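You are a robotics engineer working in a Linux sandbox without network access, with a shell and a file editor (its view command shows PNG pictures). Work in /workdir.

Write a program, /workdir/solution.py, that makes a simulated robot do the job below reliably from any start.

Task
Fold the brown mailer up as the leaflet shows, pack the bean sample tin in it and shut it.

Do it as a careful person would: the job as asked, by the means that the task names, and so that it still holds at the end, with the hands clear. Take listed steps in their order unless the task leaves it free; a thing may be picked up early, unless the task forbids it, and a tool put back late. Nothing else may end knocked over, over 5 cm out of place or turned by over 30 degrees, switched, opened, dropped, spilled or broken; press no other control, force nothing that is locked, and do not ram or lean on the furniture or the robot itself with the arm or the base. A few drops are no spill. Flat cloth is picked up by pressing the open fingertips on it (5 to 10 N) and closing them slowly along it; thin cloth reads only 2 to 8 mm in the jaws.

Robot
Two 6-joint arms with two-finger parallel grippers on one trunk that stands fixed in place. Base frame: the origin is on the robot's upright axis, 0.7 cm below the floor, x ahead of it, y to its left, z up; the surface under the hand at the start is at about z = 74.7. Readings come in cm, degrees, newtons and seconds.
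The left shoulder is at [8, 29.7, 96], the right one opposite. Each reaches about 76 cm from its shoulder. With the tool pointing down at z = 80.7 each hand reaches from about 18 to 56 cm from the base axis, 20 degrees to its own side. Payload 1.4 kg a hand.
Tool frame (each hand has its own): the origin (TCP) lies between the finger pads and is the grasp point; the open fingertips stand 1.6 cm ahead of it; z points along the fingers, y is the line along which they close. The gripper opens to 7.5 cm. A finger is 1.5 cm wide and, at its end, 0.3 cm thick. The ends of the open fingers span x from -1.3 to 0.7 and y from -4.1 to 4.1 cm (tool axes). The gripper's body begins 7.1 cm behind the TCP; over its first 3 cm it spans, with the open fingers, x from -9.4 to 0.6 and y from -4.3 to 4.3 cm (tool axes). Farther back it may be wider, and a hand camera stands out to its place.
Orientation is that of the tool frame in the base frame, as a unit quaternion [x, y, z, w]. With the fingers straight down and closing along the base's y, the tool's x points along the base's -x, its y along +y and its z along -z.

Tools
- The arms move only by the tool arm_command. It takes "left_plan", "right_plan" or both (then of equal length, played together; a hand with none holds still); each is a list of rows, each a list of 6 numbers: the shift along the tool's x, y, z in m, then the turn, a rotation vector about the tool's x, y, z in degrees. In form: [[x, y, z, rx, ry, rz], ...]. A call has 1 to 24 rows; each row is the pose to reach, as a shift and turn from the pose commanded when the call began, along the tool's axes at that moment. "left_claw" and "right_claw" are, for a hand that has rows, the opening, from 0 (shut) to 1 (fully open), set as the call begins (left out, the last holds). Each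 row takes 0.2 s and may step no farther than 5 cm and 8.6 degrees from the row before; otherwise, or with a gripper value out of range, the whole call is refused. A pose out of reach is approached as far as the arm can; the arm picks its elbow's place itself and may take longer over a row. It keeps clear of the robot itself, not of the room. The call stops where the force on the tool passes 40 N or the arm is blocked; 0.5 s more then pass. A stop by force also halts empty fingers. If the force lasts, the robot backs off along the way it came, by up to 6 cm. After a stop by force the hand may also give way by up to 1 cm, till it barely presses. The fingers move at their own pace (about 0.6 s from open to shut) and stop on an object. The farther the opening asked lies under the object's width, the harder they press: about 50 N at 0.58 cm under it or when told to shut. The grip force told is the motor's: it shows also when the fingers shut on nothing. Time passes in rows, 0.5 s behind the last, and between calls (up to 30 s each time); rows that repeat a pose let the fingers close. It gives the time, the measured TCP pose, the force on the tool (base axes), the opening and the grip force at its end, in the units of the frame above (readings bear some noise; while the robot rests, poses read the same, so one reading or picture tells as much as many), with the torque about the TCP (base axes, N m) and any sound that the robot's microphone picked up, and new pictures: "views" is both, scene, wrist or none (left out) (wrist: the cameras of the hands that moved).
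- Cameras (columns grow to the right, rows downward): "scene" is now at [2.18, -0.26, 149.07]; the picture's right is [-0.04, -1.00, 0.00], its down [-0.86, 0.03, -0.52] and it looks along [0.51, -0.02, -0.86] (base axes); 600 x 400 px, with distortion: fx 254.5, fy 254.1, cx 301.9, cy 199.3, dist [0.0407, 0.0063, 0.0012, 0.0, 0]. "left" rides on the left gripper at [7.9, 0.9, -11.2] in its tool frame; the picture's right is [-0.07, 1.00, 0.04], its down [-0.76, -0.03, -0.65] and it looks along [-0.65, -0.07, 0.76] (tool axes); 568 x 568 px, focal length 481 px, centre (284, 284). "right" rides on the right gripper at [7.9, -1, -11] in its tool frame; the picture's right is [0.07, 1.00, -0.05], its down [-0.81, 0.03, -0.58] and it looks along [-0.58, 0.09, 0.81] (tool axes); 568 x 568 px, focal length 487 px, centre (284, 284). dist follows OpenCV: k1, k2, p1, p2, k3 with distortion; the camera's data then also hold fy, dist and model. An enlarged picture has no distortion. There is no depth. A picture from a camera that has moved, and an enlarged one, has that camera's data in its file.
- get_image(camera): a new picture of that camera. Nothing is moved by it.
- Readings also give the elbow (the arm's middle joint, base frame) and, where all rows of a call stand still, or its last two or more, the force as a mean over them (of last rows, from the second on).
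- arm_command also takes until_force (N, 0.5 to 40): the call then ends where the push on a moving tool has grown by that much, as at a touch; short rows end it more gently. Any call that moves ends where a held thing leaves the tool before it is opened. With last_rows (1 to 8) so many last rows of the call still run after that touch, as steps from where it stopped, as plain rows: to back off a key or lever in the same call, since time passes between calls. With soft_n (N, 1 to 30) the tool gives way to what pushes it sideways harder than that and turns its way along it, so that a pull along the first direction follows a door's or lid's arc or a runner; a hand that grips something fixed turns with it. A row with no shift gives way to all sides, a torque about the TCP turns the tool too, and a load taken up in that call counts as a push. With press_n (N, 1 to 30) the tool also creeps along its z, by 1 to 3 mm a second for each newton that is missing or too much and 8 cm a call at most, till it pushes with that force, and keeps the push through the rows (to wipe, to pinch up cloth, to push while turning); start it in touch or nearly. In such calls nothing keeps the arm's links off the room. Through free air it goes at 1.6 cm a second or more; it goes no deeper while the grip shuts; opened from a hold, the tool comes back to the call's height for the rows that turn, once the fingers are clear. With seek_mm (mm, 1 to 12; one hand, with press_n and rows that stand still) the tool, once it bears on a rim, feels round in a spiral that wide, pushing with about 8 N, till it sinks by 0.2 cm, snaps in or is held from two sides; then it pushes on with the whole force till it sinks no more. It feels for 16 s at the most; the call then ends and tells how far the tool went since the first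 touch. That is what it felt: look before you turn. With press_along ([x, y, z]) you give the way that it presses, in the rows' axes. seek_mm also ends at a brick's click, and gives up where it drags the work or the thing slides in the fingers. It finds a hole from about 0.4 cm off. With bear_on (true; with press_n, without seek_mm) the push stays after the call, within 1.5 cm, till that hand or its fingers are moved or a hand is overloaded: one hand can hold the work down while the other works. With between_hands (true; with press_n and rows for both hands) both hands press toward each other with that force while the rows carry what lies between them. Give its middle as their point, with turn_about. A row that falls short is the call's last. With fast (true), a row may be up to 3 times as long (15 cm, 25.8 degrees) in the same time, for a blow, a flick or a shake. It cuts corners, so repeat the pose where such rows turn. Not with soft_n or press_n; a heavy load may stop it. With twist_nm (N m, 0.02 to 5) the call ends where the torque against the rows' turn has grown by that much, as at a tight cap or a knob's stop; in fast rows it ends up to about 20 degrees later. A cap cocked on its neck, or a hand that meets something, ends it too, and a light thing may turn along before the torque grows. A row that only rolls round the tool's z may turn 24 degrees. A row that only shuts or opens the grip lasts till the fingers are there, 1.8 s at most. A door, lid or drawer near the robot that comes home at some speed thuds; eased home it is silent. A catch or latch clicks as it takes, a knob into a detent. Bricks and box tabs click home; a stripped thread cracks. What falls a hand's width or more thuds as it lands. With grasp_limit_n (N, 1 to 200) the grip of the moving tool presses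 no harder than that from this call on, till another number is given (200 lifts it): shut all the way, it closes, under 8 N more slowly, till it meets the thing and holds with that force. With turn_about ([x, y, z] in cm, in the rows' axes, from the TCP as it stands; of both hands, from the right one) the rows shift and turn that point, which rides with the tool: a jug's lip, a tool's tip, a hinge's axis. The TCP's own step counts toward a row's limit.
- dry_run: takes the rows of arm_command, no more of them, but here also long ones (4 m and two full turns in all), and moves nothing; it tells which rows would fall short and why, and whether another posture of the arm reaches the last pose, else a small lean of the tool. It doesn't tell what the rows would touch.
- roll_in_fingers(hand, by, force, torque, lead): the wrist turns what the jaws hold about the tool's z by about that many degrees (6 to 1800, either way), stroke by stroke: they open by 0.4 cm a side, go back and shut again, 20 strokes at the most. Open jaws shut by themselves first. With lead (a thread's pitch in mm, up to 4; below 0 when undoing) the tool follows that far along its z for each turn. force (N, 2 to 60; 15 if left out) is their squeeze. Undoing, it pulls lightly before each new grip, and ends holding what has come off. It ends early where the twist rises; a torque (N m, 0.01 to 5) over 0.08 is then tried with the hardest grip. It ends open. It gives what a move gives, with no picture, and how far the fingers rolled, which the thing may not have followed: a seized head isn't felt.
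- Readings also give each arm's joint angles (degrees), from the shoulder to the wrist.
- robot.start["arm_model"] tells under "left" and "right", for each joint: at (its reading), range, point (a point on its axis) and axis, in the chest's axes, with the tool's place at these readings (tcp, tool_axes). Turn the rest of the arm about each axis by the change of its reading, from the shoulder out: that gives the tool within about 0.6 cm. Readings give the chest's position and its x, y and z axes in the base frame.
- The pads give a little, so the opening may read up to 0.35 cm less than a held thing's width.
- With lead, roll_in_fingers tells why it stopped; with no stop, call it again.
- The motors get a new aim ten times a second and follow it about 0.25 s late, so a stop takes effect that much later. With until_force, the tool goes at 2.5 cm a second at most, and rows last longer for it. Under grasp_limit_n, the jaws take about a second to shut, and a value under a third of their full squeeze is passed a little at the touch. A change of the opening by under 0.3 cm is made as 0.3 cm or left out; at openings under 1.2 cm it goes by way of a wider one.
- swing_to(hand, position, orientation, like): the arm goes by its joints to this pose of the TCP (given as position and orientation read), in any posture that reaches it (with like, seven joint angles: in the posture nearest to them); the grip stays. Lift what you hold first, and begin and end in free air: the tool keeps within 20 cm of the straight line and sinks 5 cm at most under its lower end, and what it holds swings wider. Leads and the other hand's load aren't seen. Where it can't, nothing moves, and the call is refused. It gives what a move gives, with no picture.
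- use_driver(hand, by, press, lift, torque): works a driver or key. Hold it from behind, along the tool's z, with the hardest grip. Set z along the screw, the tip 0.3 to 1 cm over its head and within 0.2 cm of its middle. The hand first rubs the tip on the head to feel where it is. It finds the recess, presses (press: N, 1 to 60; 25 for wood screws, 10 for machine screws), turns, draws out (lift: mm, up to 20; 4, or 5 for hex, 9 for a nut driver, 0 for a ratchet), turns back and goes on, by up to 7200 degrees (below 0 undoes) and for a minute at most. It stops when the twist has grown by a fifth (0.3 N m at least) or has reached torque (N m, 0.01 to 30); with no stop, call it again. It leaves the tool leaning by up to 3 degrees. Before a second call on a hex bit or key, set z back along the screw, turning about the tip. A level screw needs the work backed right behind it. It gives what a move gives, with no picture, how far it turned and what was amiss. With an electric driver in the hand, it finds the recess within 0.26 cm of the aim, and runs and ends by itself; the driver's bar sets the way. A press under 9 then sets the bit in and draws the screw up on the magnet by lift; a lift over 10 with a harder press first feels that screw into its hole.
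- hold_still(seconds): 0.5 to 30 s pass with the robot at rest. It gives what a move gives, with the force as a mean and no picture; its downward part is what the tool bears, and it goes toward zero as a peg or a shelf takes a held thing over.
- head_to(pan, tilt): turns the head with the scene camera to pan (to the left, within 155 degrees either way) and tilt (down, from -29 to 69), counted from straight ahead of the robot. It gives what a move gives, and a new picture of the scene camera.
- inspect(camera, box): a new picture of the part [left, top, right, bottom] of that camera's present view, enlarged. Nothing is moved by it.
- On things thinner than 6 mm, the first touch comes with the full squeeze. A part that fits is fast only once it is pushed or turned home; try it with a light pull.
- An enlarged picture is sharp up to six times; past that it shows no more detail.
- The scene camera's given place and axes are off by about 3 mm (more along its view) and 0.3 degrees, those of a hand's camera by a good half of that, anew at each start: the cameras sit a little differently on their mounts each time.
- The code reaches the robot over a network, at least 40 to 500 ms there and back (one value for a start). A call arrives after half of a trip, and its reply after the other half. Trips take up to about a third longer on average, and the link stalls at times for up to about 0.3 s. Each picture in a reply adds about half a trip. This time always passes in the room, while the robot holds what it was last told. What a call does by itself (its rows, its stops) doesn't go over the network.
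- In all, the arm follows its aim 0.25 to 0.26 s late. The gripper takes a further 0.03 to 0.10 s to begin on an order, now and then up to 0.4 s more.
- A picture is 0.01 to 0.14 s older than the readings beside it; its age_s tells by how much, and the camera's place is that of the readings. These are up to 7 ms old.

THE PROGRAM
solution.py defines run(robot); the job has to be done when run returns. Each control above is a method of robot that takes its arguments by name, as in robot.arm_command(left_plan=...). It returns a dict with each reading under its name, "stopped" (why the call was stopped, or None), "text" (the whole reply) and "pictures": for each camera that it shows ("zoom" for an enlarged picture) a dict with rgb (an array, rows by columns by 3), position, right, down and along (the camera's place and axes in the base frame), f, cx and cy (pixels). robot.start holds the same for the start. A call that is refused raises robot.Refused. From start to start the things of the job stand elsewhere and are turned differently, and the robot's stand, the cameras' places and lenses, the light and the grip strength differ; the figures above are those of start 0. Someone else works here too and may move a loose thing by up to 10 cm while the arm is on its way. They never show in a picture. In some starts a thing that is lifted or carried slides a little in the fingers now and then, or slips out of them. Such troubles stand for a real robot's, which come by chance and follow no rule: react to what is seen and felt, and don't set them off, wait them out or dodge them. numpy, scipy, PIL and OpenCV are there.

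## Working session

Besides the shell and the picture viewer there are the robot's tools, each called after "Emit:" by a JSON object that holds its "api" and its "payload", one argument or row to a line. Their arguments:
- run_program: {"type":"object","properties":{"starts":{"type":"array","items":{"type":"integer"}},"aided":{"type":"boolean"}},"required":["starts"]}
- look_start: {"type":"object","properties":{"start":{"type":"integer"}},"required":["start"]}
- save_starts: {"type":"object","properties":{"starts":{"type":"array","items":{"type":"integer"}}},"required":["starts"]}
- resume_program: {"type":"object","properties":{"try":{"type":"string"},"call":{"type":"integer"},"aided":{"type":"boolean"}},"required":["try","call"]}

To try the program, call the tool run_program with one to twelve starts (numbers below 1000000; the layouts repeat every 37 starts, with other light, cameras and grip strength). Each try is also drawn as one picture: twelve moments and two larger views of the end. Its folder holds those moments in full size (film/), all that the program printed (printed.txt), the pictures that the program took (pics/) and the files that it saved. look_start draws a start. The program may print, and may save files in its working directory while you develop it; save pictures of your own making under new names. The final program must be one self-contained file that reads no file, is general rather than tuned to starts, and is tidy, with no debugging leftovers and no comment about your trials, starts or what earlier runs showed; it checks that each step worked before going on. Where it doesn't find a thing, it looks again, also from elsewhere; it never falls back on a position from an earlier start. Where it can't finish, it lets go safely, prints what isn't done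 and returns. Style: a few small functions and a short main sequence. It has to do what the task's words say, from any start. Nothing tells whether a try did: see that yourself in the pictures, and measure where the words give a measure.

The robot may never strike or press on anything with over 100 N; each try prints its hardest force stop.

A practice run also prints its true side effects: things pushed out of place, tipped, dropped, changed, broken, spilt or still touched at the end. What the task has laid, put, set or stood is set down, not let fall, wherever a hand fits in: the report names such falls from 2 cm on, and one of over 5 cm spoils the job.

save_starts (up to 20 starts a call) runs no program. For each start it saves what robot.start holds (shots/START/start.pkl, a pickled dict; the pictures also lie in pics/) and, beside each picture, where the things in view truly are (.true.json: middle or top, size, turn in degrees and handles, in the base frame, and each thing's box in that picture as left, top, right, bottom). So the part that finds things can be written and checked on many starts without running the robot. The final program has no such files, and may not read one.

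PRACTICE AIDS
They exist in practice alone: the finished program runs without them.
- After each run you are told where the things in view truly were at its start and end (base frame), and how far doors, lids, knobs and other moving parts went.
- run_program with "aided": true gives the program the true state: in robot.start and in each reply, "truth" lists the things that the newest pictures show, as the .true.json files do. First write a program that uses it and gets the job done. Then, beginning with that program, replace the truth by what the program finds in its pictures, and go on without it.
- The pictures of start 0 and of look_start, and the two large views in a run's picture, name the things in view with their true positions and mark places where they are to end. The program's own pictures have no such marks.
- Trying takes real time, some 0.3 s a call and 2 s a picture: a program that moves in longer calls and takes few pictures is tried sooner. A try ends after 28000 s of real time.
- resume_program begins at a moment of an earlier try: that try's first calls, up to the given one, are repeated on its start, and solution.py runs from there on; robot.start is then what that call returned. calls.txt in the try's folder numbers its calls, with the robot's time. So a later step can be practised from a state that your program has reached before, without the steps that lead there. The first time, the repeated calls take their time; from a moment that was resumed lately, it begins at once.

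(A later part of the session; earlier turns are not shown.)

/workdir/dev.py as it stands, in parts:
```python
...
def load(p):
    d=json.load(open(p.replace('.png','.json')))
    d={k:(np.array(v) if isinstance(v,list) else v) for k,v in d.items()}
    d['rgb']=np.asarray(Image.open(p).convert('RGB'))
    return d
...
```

View /tmp/a.png

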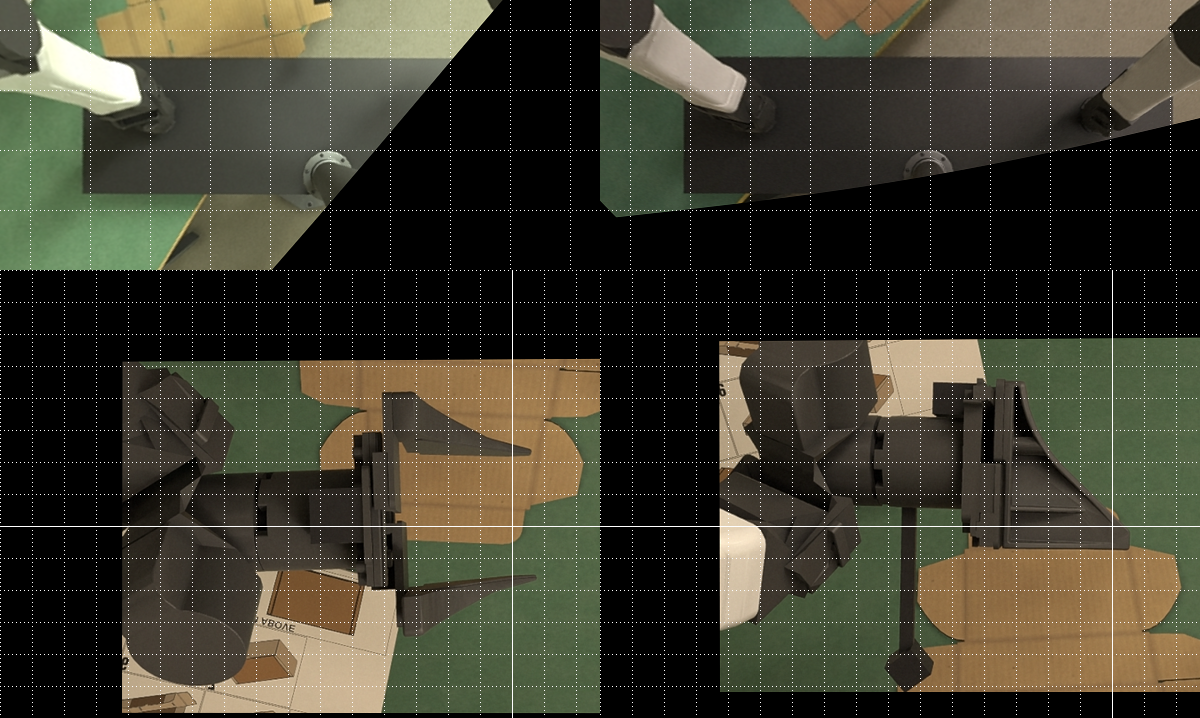

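```bash
cd /workdir && ls -la && cat lib1.py && cat model0.py && cat e4.py
```

```text
total 80
drwxr-xr-x  6 agent agent  4096 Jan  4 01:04 .
drwxr-xr-x 22 root  root   4096 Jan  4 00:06 ..
-rw-r--r--  1 agent agent   585 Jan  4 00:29 dev.py
-rw-r--r--  1 agent agent  1126 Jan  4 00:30 e1.py
-rw-r--r--  1 agent agent  1130 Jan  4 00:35 e2.py
-rw-r--r--  1 agent agent  1227 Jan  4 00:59 e3.py
-rw-r--r--  1 agent agent  2055 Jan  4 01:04 e4.py
-rw-r--r--  1 agent agent  3525 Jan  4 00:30 lib0.py
-rw-r--r--  1 agent agent  6310 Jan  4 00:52 lib1.py
-rw-r--r--  1 agent agent  2064 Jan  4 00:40 model0.py
-rw-r--r--  1 agent agent   824 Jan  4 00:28 mont.py
drwxr-xr-x  2 agent agent  4096 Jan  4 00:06 pics
drwxr-xr-x 12 agent agent  4096 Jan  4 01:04 runs
drwxr-xr-x 22 agent agent  4096 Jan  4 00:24 shots
-rw-r--r--  1 agent agent 10429 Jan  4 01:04 solution.py
drwxr-xr-x  3 agent agent  4096 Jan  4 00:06 start0
import numpy as np, cv2, time, pickle
from scipy.spatial.transform import Rotation as Rot
np.set_printoptions(precision=2,suppress=True,linewidth=200)
X,Y,Z=np.eye(3)
def unit(v):
    v=np.asarray(v,float);return v/np.linalg.norm(v)
def rot(axis,deg): return cv2.Rodrigues(unit(axis)*np.radians(deg))[0]
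def aim(z,x):
    z=unit(z);x=unit(np.asarray(x,float)-z*np.dot(x,z));return np.column_stack([x,np.cross(z,x),z])
def rv(R): return Rot.from_matrix(R).as_rotvec(degrees=True)
def sind(a): return np.sin(np.radians(a))
def cosd(a): return np.cos(np.radians(a))
SIDE={'left':1,'right':-1}
LO=np.array([-148,-88,2,-88,2,-118.]);HI=np.array([173,118,175,88,178,118.])
def ik(h,p,R):
    s=SIDE[h];W=np.asarray(p,float)-4.4*R[:,0]-16.8*R[:,2]
    d=W-[6,30*s,96];a=np.arctan2(d[1],d[0]);e=np.array([np.cos(a),np.sin(a),0]);n=np.array([-e[1],e[0],0])
    z=R[:,2];side=np.arcsin(np.clip(z@n,-1,1));pitch=np.arctan2(z@e,z[2])%(2*np.pi)
    f=np.sin(pitch)*e+np.cos(pitch)*Z
    r,hh=d@e-2-7.39*np.sin(pitch),d[2]-7.39*np.cos(pitch)
    D=np.hypot(r,hh);c=(D*D-26.4**2-25.22**2)/(2*26.4*25.22)
    b=np.arccos(np.clip(c,-1,1));q2=np.arctan2(r,hh)-np.arctan2(25.22*np.sin(b),26.4+25.22*np.cos(b))
    x0=np.cos(pitch)*e-np.sin(pitch)*Z;roll=np.arctan2(-x0@R[:,1],x0@R[:,0])
    q4=b+np.radians(14.1)
    q=np.degrees([-s*a,q2,q4,pitch-q2-q4,np.pi/2+s*side,-s*roll])
    S=np.array([6,30*s,96])+2*e
    pts=np.array([S,S+26.4*(np.sin(q2)*e+np.cos(q2)*Z),W-7.39*f,W])
    return q,min((q-LO).min(),(HI-q).min(),(51.6-D)*5),pts
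def fk(h,q,jac=False):
    s=SIDE[h];q=np.radians(q);a=-s*q[0];e=np.array([np.cos(a),np.sin(a),0]);n=np.array([-e[1],e[0],0])
    d=lambda t:np.sin(t)*e+np.cos(t)*Z
    B=np.array([6,30*s,96.]);S=B+2*e;E=S+26.4*d(q[1]);K=E+25.22*d(q[1]+q[2]-np.radians(14.1));pitch=q[1:4].sum();W=K+7.39*d(pitch)
    side=s*(q[4]-np.pi/2);z=np.cos(side)*d(pitch)+np.sin(side)*n;x0=d(pitch+np.pi/2);y0=np.cos(side)*n-np.sin(side)*d(pitch)
    c,t=np.cos(q[5]),np.sin(-s*q[5]);R=np.column_stack([c*x0+t*y0,c*y0-t*x0,z]);p=W+R@[4.4,0,16.8]
    if jac: return np.cross([-s*Z,n,n,n,-s*x0,-s*z],p-np.array([B,S,E,K,W,W]))
    return p,R
KP=np.array([80,80,80,10,10,10.])
def proj(c,P):
    P=np.asarray(P,float)-c['position']
    z=P@c['along'];x=P@c['right']/z;y=P@c['down']/z
    if 'dist' in c:
        k1,k2,p1,p2,k3=c['dist'];r=x*x+y*y;s=1+k1*r+k2*r*r+k3*r**3
        x,y=x*s+2*p1*x*y+p2*(r+2*x*x),y*s+p1*(r+2*y*y)+2*p2*x*y
    return np.stack([c['f']*x+c['cx'],c.get('fy',c['f'])*y+c['cy']],-1)
class Bot:
    def __init__(s,robot):
        s.robot=robot;s.r=robot.start;s.cmd={h:s.read(h) for h in SIDE};s.off={h:np.zeros(3) for h in SIDE}
        s.goal={h:s.pose(h) for h in SIDE};s.log=[]
    def read(s,h): return np.array(s.r[h+'_position']),Rot.from_quat(s.r[h+'_orientation']).as_matrix()
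    def pose(s,h):
        p,R=s.read(h);return p+s.off[h],R
    def joints(s,h,p,R): return ik(h,p-s.off[h],R)
    def show(s,h,tag='',pt=(0,0,1.6)):
        p,R=s.pose(h);g,G=s.goal[h]
        print(tag,h[0],'t',s.r['t'],'tip',s.M.T@(p+R@pt-s.O),'err',s.M.T@(p-g),'F',(s.M.T@s.r[h+'_ft_force']).round(1),'m %d'%s.joints(h,p,R)[1],s.r['stopped'] or '',s.r.get('sound',''))
    def move(s,left=None,right=None,step=2.5,turn=5.,hold=0,force=None,**kw):
        paths={}
        for h,w in (('left',left),('right',right)):
            if w is None: continue
            if isinstance(w,tuple): w=[w]
            p,R=s.pose(h);q0=ik(h,*s.read(h))[0];out=[];sg=np.zeros(6)
            for wp in w:
                P,Q=wp[:2];F=np.array(wp[2],float) if len(wp)>2 else np.zeros(3)
                P=np.asarray(P,float);v=rv(R.T@Q);n=int(max(1,np.ceil(np.linalg.norm(P-p)/step),np.ceil(np.linalg.norm(v)/turn)))
                for k in range(1,n+1):
                    q,m,_=s.joints(h,p+(P-p)*k/n,R@Rot.from_rotvec(v*k/n,degrees=True).as_matrix())
                    if m<1 and k==n: print('LIMIT',h,q,m)
                    sg=np.clip((q-q0)/.08,-1,1);q0=q
                    load=np.clip(.6+.65*sind(q[1]),.5,1.3)
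                    lead=sg*np.array([.35,1.65*load,1.1,1.45,1.05,1.05])-np.array([0,.25,.2,0,0,0])
                    lead+=np.degrees(fk(h,q,True)@F/100/KP)
                    out.append(fk(h,q+lead))
                p,R=P,Q
            paths[h]=out;s.goal[h]=(p,R)
        n=max(map(len,paths.values()))+hold
        for h in paths: paths[h]+=[paths[h][-1]]*(n-len(paths[h]))
        rows={h:[] for h in paths};last={h:s.cmd[h] for h in paths}
        for i in range(n):
            m=int(max(max(np.ceil(np.linalg.norm(paths[h][i][0]-last[h][0])/4.8),np.ceil(np.linalg.norm(rv(last[h][1].T@paths[h][i][1]))/8.2),1) for h in paths))
            for h in paths:
                p,R=last[h];P,Q=last[h]=paths[h][i];v=rv(R.T@Q)
                rows[h]+=[(p+(P-p)*k/m,R@Rot.from_rotvec(v*k/m,degrees=True).as_matrix()) for k in range(1,m+1)]
        for i in range(0,len(rows[h]),24):
            a={}
            for h in rows:
                p,R=s.cmd[h]
                a[h+'_plan']=[[*map(float,R.T@(q-p)/100),*map(float,rv(R.T@Q))] for q,Q in rows[h][i:i+24]]
            s.r=s.robot.arm_command(**a,**kw)
            for l in s.r['text'].split('\n'):
                if not l.startswith(('t:','left_','right_','chest','head')) and 'joints allow' not in l: print('  >>',l)
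            if s.r['stopped']:
                print('STOP',s.r['stopped'])
                for h in paths: s.cmd[h]=s.read(h)
                return False
            for h in rows: s.cmd[h]=rows[h][i:i+24][-1]
        return True
    def at(s,P,z,x,pt=(0,0,1.6),F=(0,0,0)):
        R=s.M@aim(z,x);return s.O+s.M@np.asarray(P,float)-R@pt,R,s.M@F
    def zoom(s,P=(0,5,0),w=280,tag=''):
        x,y=proj(s.cam,s.O+s.M@P);x=np.clip(x,w/2,600-w/2);y=np.clip(y,w/3,400-w/3)
        r=s.robot.inspect(camera='scene',box=[int(x-w/2),int(y-w/3),int(x+w/2),int(y+w/3)]);s.truth(r,tag);return r
    def truth(s,r=None,tag=''):
        T=(r or s.r)['truth'];o=[]
        for t in T:
            n=t['name'].replace('brown mailer','').replace('right ','R').replace('left ','L').replace(' wall','').strip()
            if abs(t.get('now',0))>.5: o.append('%s %.0f'%(n,t['now']))
            if not n: o.append('AT %s yaw %.0f tilt %s'%(s.M.T@(t['centre']-s.O),t['yaw'],t['tilt']))
        print('   #',tag,', '.join(sorted(o)))
def mirror(half): return half+[(-u,v) for u,v in half[::-1]]
EAR=[(10.5,6.95),(16.3,6.95),(16.65,7.3),(16.65,11.15),(14.2,12.48),(10.5,12.73)]
WING=[(9.7,13.2),(10.6,13.36),(11.5,13.85),(12.4,14.62),(13.3,15.72),(14.2,17.1),(15.05,18.7),(15.05,23.35),(9.7,25.25)]
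HALF={'outer':[(10.85,-6.65),(11.3,-6.8),(17.1,-6.8),(17.1,6.8),(11.3,6.8),(10.85,6.65)],
 'top':[(17.1,-6.4),(17.8,-6.4),(17.8,6.4),(17.1,6.4)],
 'inner':[(17.8,-6.4),(23.85,-6.08),(23.85,-4.75),(24.15,-4.5),(24.15,-2.45),(23.85,-2.2),(23.85,2.2),(24.15,2.45),(24.15,4.5),(23.85,4.75),(23.85,6.08),(17.8,6.4)],
 'bear':EAR,'fear':[(u,-v) for u,v in EAR],'wing':WING}
POLY={'base':mirror([(10.85,-6.65),(10.85,6.65)]),
 'front':mirror([(.4,-11.93),(.85,-12.28),(1.05,-12.9),(10.5,-12.9),(10.5,-6.65)]),
 'back':mirror([(10.5,6.65),(10.5,12.9)]),'lid':mirror([(9.7,12.9),(9.7,25.85)]),
 'tuck':mirror([(9.25,25.85),(9.25,29.3),(9.08,30.2),(8.58,30.93),(7.85,31.43),(6.95,31.6)])}
for k,p in HALF.items():
    POLY['R'+k]=p;POLY['L'+k]=[(-u,v) for u,v in p]
SLOTS=[[(a*u,b*v) for u,v in ((9.88,2.13),(10.36,2.13),(10.36,4.87),(9.88,4.87))] for a in (1,-1) for b in (1,-1)]
def truth_frame(truth):
    T={t['name']:t for t in truth};m=T['brown mailer']
    known={'front wall':(0,-6.65,0,-9.775),'back wall':(0,6.65,0,9.775),'lid':(0,12.9,0,19.375)}
    for s,n in ((1,'right'),(-1,'left')):
        known[n+' outer wall']=(s*10.85,0,s*13.975,0);known[n+' wall top']=(s*17.1,0,s*17.45,0);known[n+' inner wall']=(s*17.8,0,s*20.95,0)
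    A=[(0,0)];B=[m['centre'][:2]]
    for n,k in known.items():
        t=T.get('brown mailer '+n)
        if t and n.endswith(('front wall','back wall','outer wall')): A+=[k[:2]];B+=[t['pivot'][:2]]
        if t and all(abs(x.get('now',0))<1 for x in truth): A+=[k[2:]];B+=[t['centre'][:2]]
    A=np.array(A)@[1,1j];B=np.array(B)@[1,1j]
    a=np.angle(((B-B.mean())*np.conj(A-A.mean())).sum()+10*np.exp(1j*np.radians(m['yaw'])));o=B.mean()-A.mean()*np.exp(1j*a)
    return np.array([o.real,o.imag,(m['centre'][2]+sum(m['foot_top_z']))/3-.14]),rot([0,0,1],np.degrees(a))
def tipdir(n,tilt): return -sind(tilt)*np.array(n)-cosd(tilt)*Z
def pry(b,h,H,n,L,x,tilt=12,top=50):
    H=np.array(H,float);n=np.array(n,float);z=tipdir(n,tilt);pt=np.array([0,0,1.6])-.2*aim(z,x).T@n
    b.move(**{h:b.at(H+n*(L+1.5)+3*Z,z,x,pt),h+'_claw':0})
    b.move(**{h:[b.at(H+n*(L+1),z,x,pt),b.at(H+n*(L+1),z,x,pt,-5*Z),b.at(H+n*L,z,x,pt,-5*Z-5*n),b.at(H+n*L,z,x,pt,-6*Z-12*n)]},step=.7);b.show(h,'butt',pt)
    w=[]
    for a in np.r_[0,2,np.arange(5,top+1,3)]:
        r=n*cosd(a)+Z*sind(a);t=Z*cosd(a)-n*sind(a)
        w.append(b.at(H+L*r,z,x,pt,-12*r+t*np.interp(a,[0,2,15,30],[-4,-3,0,2])))
    b.move(**{h:w},views='wrist');b.show(h,'pry',pt);b.truth()
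    b.move(**{h:b.at(H+n*(L+2)+Z*(L*sind(top)+1),z,x,pt)},views='wrist');b.truth(tag='released')
def sweep(b,h,H,n,L,x,tops):
    H=np.array(H,float);n=np.array(n,float);a0=8
    for top in tops:
        P=lambda a,r,off:H+r*(n*cosd(a)+Z*sind(a))-off*(Z*cosd(a)-n*sind(a))+.15*Z
        z=lambda a:tipdir(n,np.interp(a,[0,90,130],[25,25,0]))
        b.move(**{h:[b.at(H+n*(L+2)+9*Z,z(0),x),b.at(H+n*(L+2)+.6*Z,z(0),x)]})
        b.move(**{h:[b.at(P(a,L-1.3,.3),z(a),x,F=2*(Z*cosd(a)-n*sind(a))*(a>25)) for a in np.arange(a0,top+1,(top-a0)/15)]},views='wrist',step=1);b.show(h,top);b.truth()
        b.move(**{h:[b.at(P(a,L-1.3,.3),z(a),x) for a in np.linspace(top,top*.4,6)]+[b.at(P(top*.4,L+2,1),z(0),x)]},views='wrist');b.truth(tag='released')
def run(robot):
    b=Bot(robot);b.O,b.M=truth_frame(robot.start['truth']);b.off={'left':np.array([0,0,-.4]),'right':np.array([.1,-.3,-.15])}
    b.cam=robot.head_to(pan=0,tilt=62)['pictures']['scene']
    zl=[.6,0,-1];xl=[-.6,-1,0]
    b.move(left=b.at([-2,6,4],zl,xl),left_claw=0)
    b.move(left=[b.at([-2,6,.3],zl,xl),b.at([-2,6,.3],zl,xl,F=[0,0,-25])],step=1)
    pry(b,'right',[10.5,8.8,0],X,6.15,[0,-1,0])
    sweep(b,'right',[10.5,9.3,0],X,6.15,[0,-1,0],(90,120,150,178))
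    b.move(right=b.at([14,0,10],-Z,[0,-1,0]))
    pry(b,'right',[2.5,-6.65,0],-Y,6.25,[1,0,0])
    sweep(b,'right',[3,-6.65,0],-Y,6.25,[1,0,0],(90,120,150,178))
```

View /workdir/start0/pics/000_scene.png

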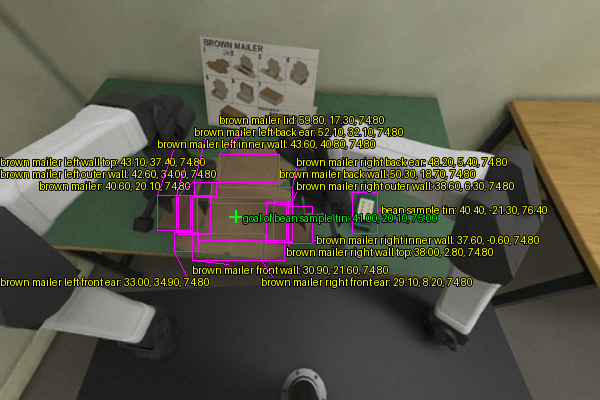

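```bash
cd /workdir && cat dev.py mont.py && ls shots/0 shots/0/pics runs/010_start3 /tmp/*.py && python3 - <<'E'
import json,glob
f=glob.glob('shots/0/pics/*scene*.true.json')[0]
T=json.load(open(f))
print(type(T), T.keys() if isinstance(T,dict) else len(T))
L=T if isinstance(T,list) else T.get('things')
for t in L[:3]+L[-2:]: print(t)
E
grep -l -i "roast" -r runs --include=*.txt | head
```

```text
import json, numpy as np, cv2
from PIL import Image
def load(p):
    d=json.load(open(p.replace('.png','.json')))
    d={k:(np.array(v) if isinstance(v,list) else v) for k,v in d.items()}
    d['rgb']=np.asarray(Image.open(p).convert('RGB'))
    return d
def proj(c,P):
    P=np.asarray(P,float)-c['position']
    z=P@c['along'];x=P@c['right']/z;y=P@c['down']/z
    if 'dist' in c:
        k1,k2,p1,p2,k3=c['dist'];r=x*x+y*y;s=1+k1*r+k2*r*r+k3*r**3
        x,y=x*s+2*p1*x*y+p2*(r+2*x*x),y*s+p1*(r+2*y*y)+2*p2*x*y
    return np.stack([c['f']*x+c['cx'],c.get('fy',c['f'])*y+c['cy']],-1)
import sys, numpy as np
from PIL import Image, ImageDraw
def mont(files,out,cols=3,scale=1.0,gain=1.0):
    ims=[Image.open(f).convert('RGB') for f in files]
    ims=[i.resize((int(i.width*scale),int(i.height*scale)),Image.LANCZOS) for i in ims]
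    w=max(i.width for i in ims);h=max(i.height for i in ims)
    rows=(len(ims)+cols-1)//cols
    M=Image.new('RGB',(w*cols,h*rows))
    for k,i in enumerate(ims):
        a=np.asarray(i).astype(float)
        g=gain if gain>0 else min(2.5,115/max(1,a.mean()))
        i=Image.fromarray(np.clip(a*g,0,255).astype(np.uint8))
        ImageDraw.Draw(i).text((3,3),files[k].split('/')[-1],fill=(255,255,0))
        M.paste(i,((k%cols)*w,(k//cols)*h))
    M.save(out)
if __name__=='__main__':
    mont(sys.argv[5:],sys.argv[1],int(sys.argv[2]),float(sys.argv[3]),float(sys.argv[4]))
/tmp/fit.py
/tmp/id.py
/tmp/m.py
/tmp/pnp.py
/tmp/r.py

runs/010_start3:
calls.txt
film
film.png
pics
printed.txt
solution.py

shots/0:
pics
start.pkl

shots/0/pics:
000_left.json
000_left.png
000_left.true.json
000_right.json
000_right.png
000_right.true.json
000_scene.json
000_scene.png
000_scene.true.json
<class 'dict'> dict_keys(['time_s', 'things'])
{'name': 'brown mailer', 'centre': [40.6, 20.1, 74.8], 'size': [21.6, 13.3, 0.3], 'yaw': -98.0, 'tilt': 0, 'foot_top_z': [74.7, 75.0], 'box': [197, 197, 273, 240]}
{'name': 'bean sample tin', 'centre': [40.4, -21.3, 76.4], 'size': [12.5, 5.5, 3.4], 'yaw': -19.0, 'tilt': 0, 'foot_top_z': [74.7, 78.1], 'box': [352, 192, 377, 233]}
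{'name': 'brown mailer inside', 'top': [41.0, 20.1, 75.0], 'size': [17.2, 10.6], 'yaw': -98.0}
{'name': 'brown mailer left back ear', 'centre': [52.1, 32.1, 74.8], 'handles': [[52.1, 34.6, 74.8]], 'moves': 'turns', 'axis': [0.99, -0.14, 0.0], 'pivot': [51.9, 29.1, 74.8], 'now': 0.0, 'shut_open': [90.0, 0.0], 'box': [194, 182, 216, 196]}
{'name': 'brown mailer lid', 'centre': [59.8, 17.3, 74.8], 'moves': 'turns', 'axis': [-0.14, -0.99, 0.0], 'pivot': [53.4, 18.3, 74.8], 'now': -0.0, 'shut_open': [90.0, 0.0], 'box': [219, 154, 279, 187]}
```

```bash
cd /workdir && cat /tmp/pnp.py /tmp/fit.py e2.py; python3 mont.py /tmp/m.png 4 0.75 0 $(for i in 0 1 2 3 4 5 6 7 8 9 10 11 12 13 14 15 16 17 18 19; do ls shots/$i/pics/*scene.png; done)
```

```text
import sys,glob;sys.path.insert(0,'/workdir')
exec(open('lib0.py').read());exec(open('model0.py').read())
np.set_printoptions(precision=2,suppress=True,linewidth=160)
S=30;TEX=np.zeros((60*S,60*S),np.uint8)
for p in POLY.values(): cv2.fillPoly(TEX,[np.round((np.array(p)+[30,20])*S*16).astype(np.int32)],255,8,4)
for p in SLOTS: cv2.fillPoly(TEX,[np.round((np.array(p)+[30,20])*S*16).astype(np.int32)],0,8,4)
TEX=cv2.GaussianBlur(TEX.astype(np.float32)/255,(0,0),1)
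def fit(c,O,M,tcp):
    im=cv2.resize(c['rgb'],None,fx=.5,fy=.5,interpolation=cv2.INTER_AREA).astype(np.float32)
    ch=(im[...,0]-im[...,1])/(im.sum(-1)+30);br=im[...,0];ref=np.median(br[ch>.05])
    card=((ch>.03)&(br>.5*ref)).astype(np.float32)
    dark=cv2.morphologyEx((im.max(-1)<.45*ref).astype(np.uint8),cv2.MORPH_OPEN,np.ones((5,5)))
    ok=1-cv2.dilate(dark,np.ones((9,9))).astype(np.float32);ok[245:]=0;ok[95:125,130:160]=0
    C=np.column_stack([c['right'],c['down'],c['along']]);K=np.array([[c['f']/2,0,c['cx']/2-.5],[0,c['f']/2,c['cy']/2-.5],[0,0,1]])
    def render(x):
        dR=Rot.from_rotvec(x[3:],degrees=True).as_matrix();pos=tcp+x[:3]+dR@(c['position']-tcp)
        H=K@(dR@C).T@np.column_stack([M[:,0]/S,M[:,1]/S,O+M@[-30,-20,.28]-pos])
        return cv2.warpPerspective(TEX,H,(284,284))
    x=np.zeros(6)
    for sg in (20,12,7,4,2,1.2):
        B=lambda a:cv2.GaussianBlur(a*ok,(0,0),sg)[::2,::2].ravel()
        for it in range(5):
            r0=render(x);e=B(card-r0);st=np.array([.03]*3+[.15]*3)
            J=np.column_stack([B(render(x+st*np.eye(6)[i])-r0)/st[i] for i in range(6)])
            w=1/(1+(e/.15)**2);Pr=np.diag([1]*3+[.05]*3)*.3
            x+=np.linalg.solve((J.T*w)@J+Pr,(J.T*w)@e-Pr@x)
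    return x,np.abs((card-render(x))*ok).sum(),np.sqrt(np.diag(np.linalg.inv((J.T*w)@J+Pr)))
out=[]
for f in sorted(glob.glob('runs/005*/log.pkl')):
  st,log=pickle.load(open(f,'rb'));O,M=truth_frame(log[0][2]['truth'])
  print(f)
  for h,c,r in log:
    if h in r['pictures'] and h!='zoom':
        p,R=np.array(r[h+'_position']),Rot.from_quat(r[h+'_orientation']).as_matrix()
        x,e,sd=fit(r['pictures'][h],O,M,p)
        q=ik(h,p,R)[0]
        print(h[0],x[:3],x[3:].round(1),'tool',(R.T@x[3:]).round(1),int(e),sd[2].round(2),q.round(),(q-ik(h,*c)[0]).round(1))
        out.append((f,h,p,R,x,e,sd,c))
pickle.dump(out,open('/tmp/pnp.pkl','wb'))
import sys;sys.path.insert(0,'/workdir')
exec(open('lib1.py').read())
from scipy.optimize import least_squares
D=pickle.load(open('/tmp/pnp.pkl','rb'))
for f in sorted({d[0] for d in D}):
  for h in SIDE:
    d=[x for x in D if x[0]==f and x[1]==h and np.abs(x[4][:3]).max()<1.55 and x[6][2]<.35]
    Q=[ik(h,x[2],x[3])[0] for x in d];E=[np.clip((q-ik(h,*x[7])[0])/[.3,1.4,1,1.3,1,1],-1,1) for q,x in zip(Q,d)]
    def res(t,use):
        t=t*use;o=[]
        for q,e,x in zip(Q,E,d):
            p,R=fk(h,q+t[:6]+t[12:18]*e+t[18:24]*(q-np.mean(Q,0))/50)
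            p=p+R@t[6:9]+t[24:27];R=R@Rot.from_rotvec(t[9:12],degrees=True).as_matrix()
            o.append(np.r_[p-x[2]-x[4][:3],(rv(R@x[3].T)-x[4][3:])*.25])
        return np.array(o)
    for name,use in (('off+mount',[1]*12+[0]*15),('+backlash',[1]*18+[0]*9),('+gain',[1]*12+[0]*6+[1]*6+[0]*3),('+shift',[1]*12+[0]*12+[1]*3),('all',[1]*27)):
        s=least_squares(lambda t:np.r_[res(t,np.array(use)).ravel(),t*np.r_[[.05]*6,[.4]*6,[.1]*12,[.2]*3]],np.zeros(27),loss='soft_l1',f_scale=.15)
        print(f[5:16],h[0],name.ljust(9),np.sqrt((res(s.x,np.array(use))**2).mean(0)),s.x[:6].round(1),s.x[12:18] if name=='all' else '',s.x[18:].round(1) if name=='all' else '')
def run(robot):
    b=Bot(robot);rng=np.random.default_rng(1)
    T={t['name']:t for t in robot.start['truth']};m=T['brown mailer'];O=np.array(m['centre'])
    cam=robot.head_to(pan=np.degrees(np.arctan2(O[1],O[0]))*.5,tilt=62)['pictures']['scene']
    D=aim([0,0,-1],[-1,0,0]);log=[]
    park={h:(np.array([26,SIDE[h]*36,102]),D) for h in SIDE}
    b.move(**park,left_claw=0,right_claw=0)
    r=zoom(robot,cam,O+[5,0,0],280);log.append(('zoom',None,r))
    for h in SIDE:
        for k in range(16):
            while True:
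                P=O+[rng.uniform(-7,7),rng.uniform(-12,12),rng.uniform(4,9)]
                R=rot([0,0,1],rng.uniform(-70,70)-SIDE[h]*40)@D
                R=rot([rng.normal(),rng.normal(),0],rng.uniform(0,35))@R
                if ik(h,P,R)[1]>8: break
            b.move(**{h:(P,R)},hold=1,views='wrist');log.append((h,b.cmd[h],b.r))
            for j in range(2):
                b.move(**{h:(P+rng.normal(size=3)*.8,R)});log.append((h,b.cmd[h],b.r))
            b.move(**{h:b.cmd[h]});log.append((h,b.cmd[h],b.r))
        b.move(**{h:park[h]})
    pickle.dump((robot.start,log),open('log.pkl','wb'))
```

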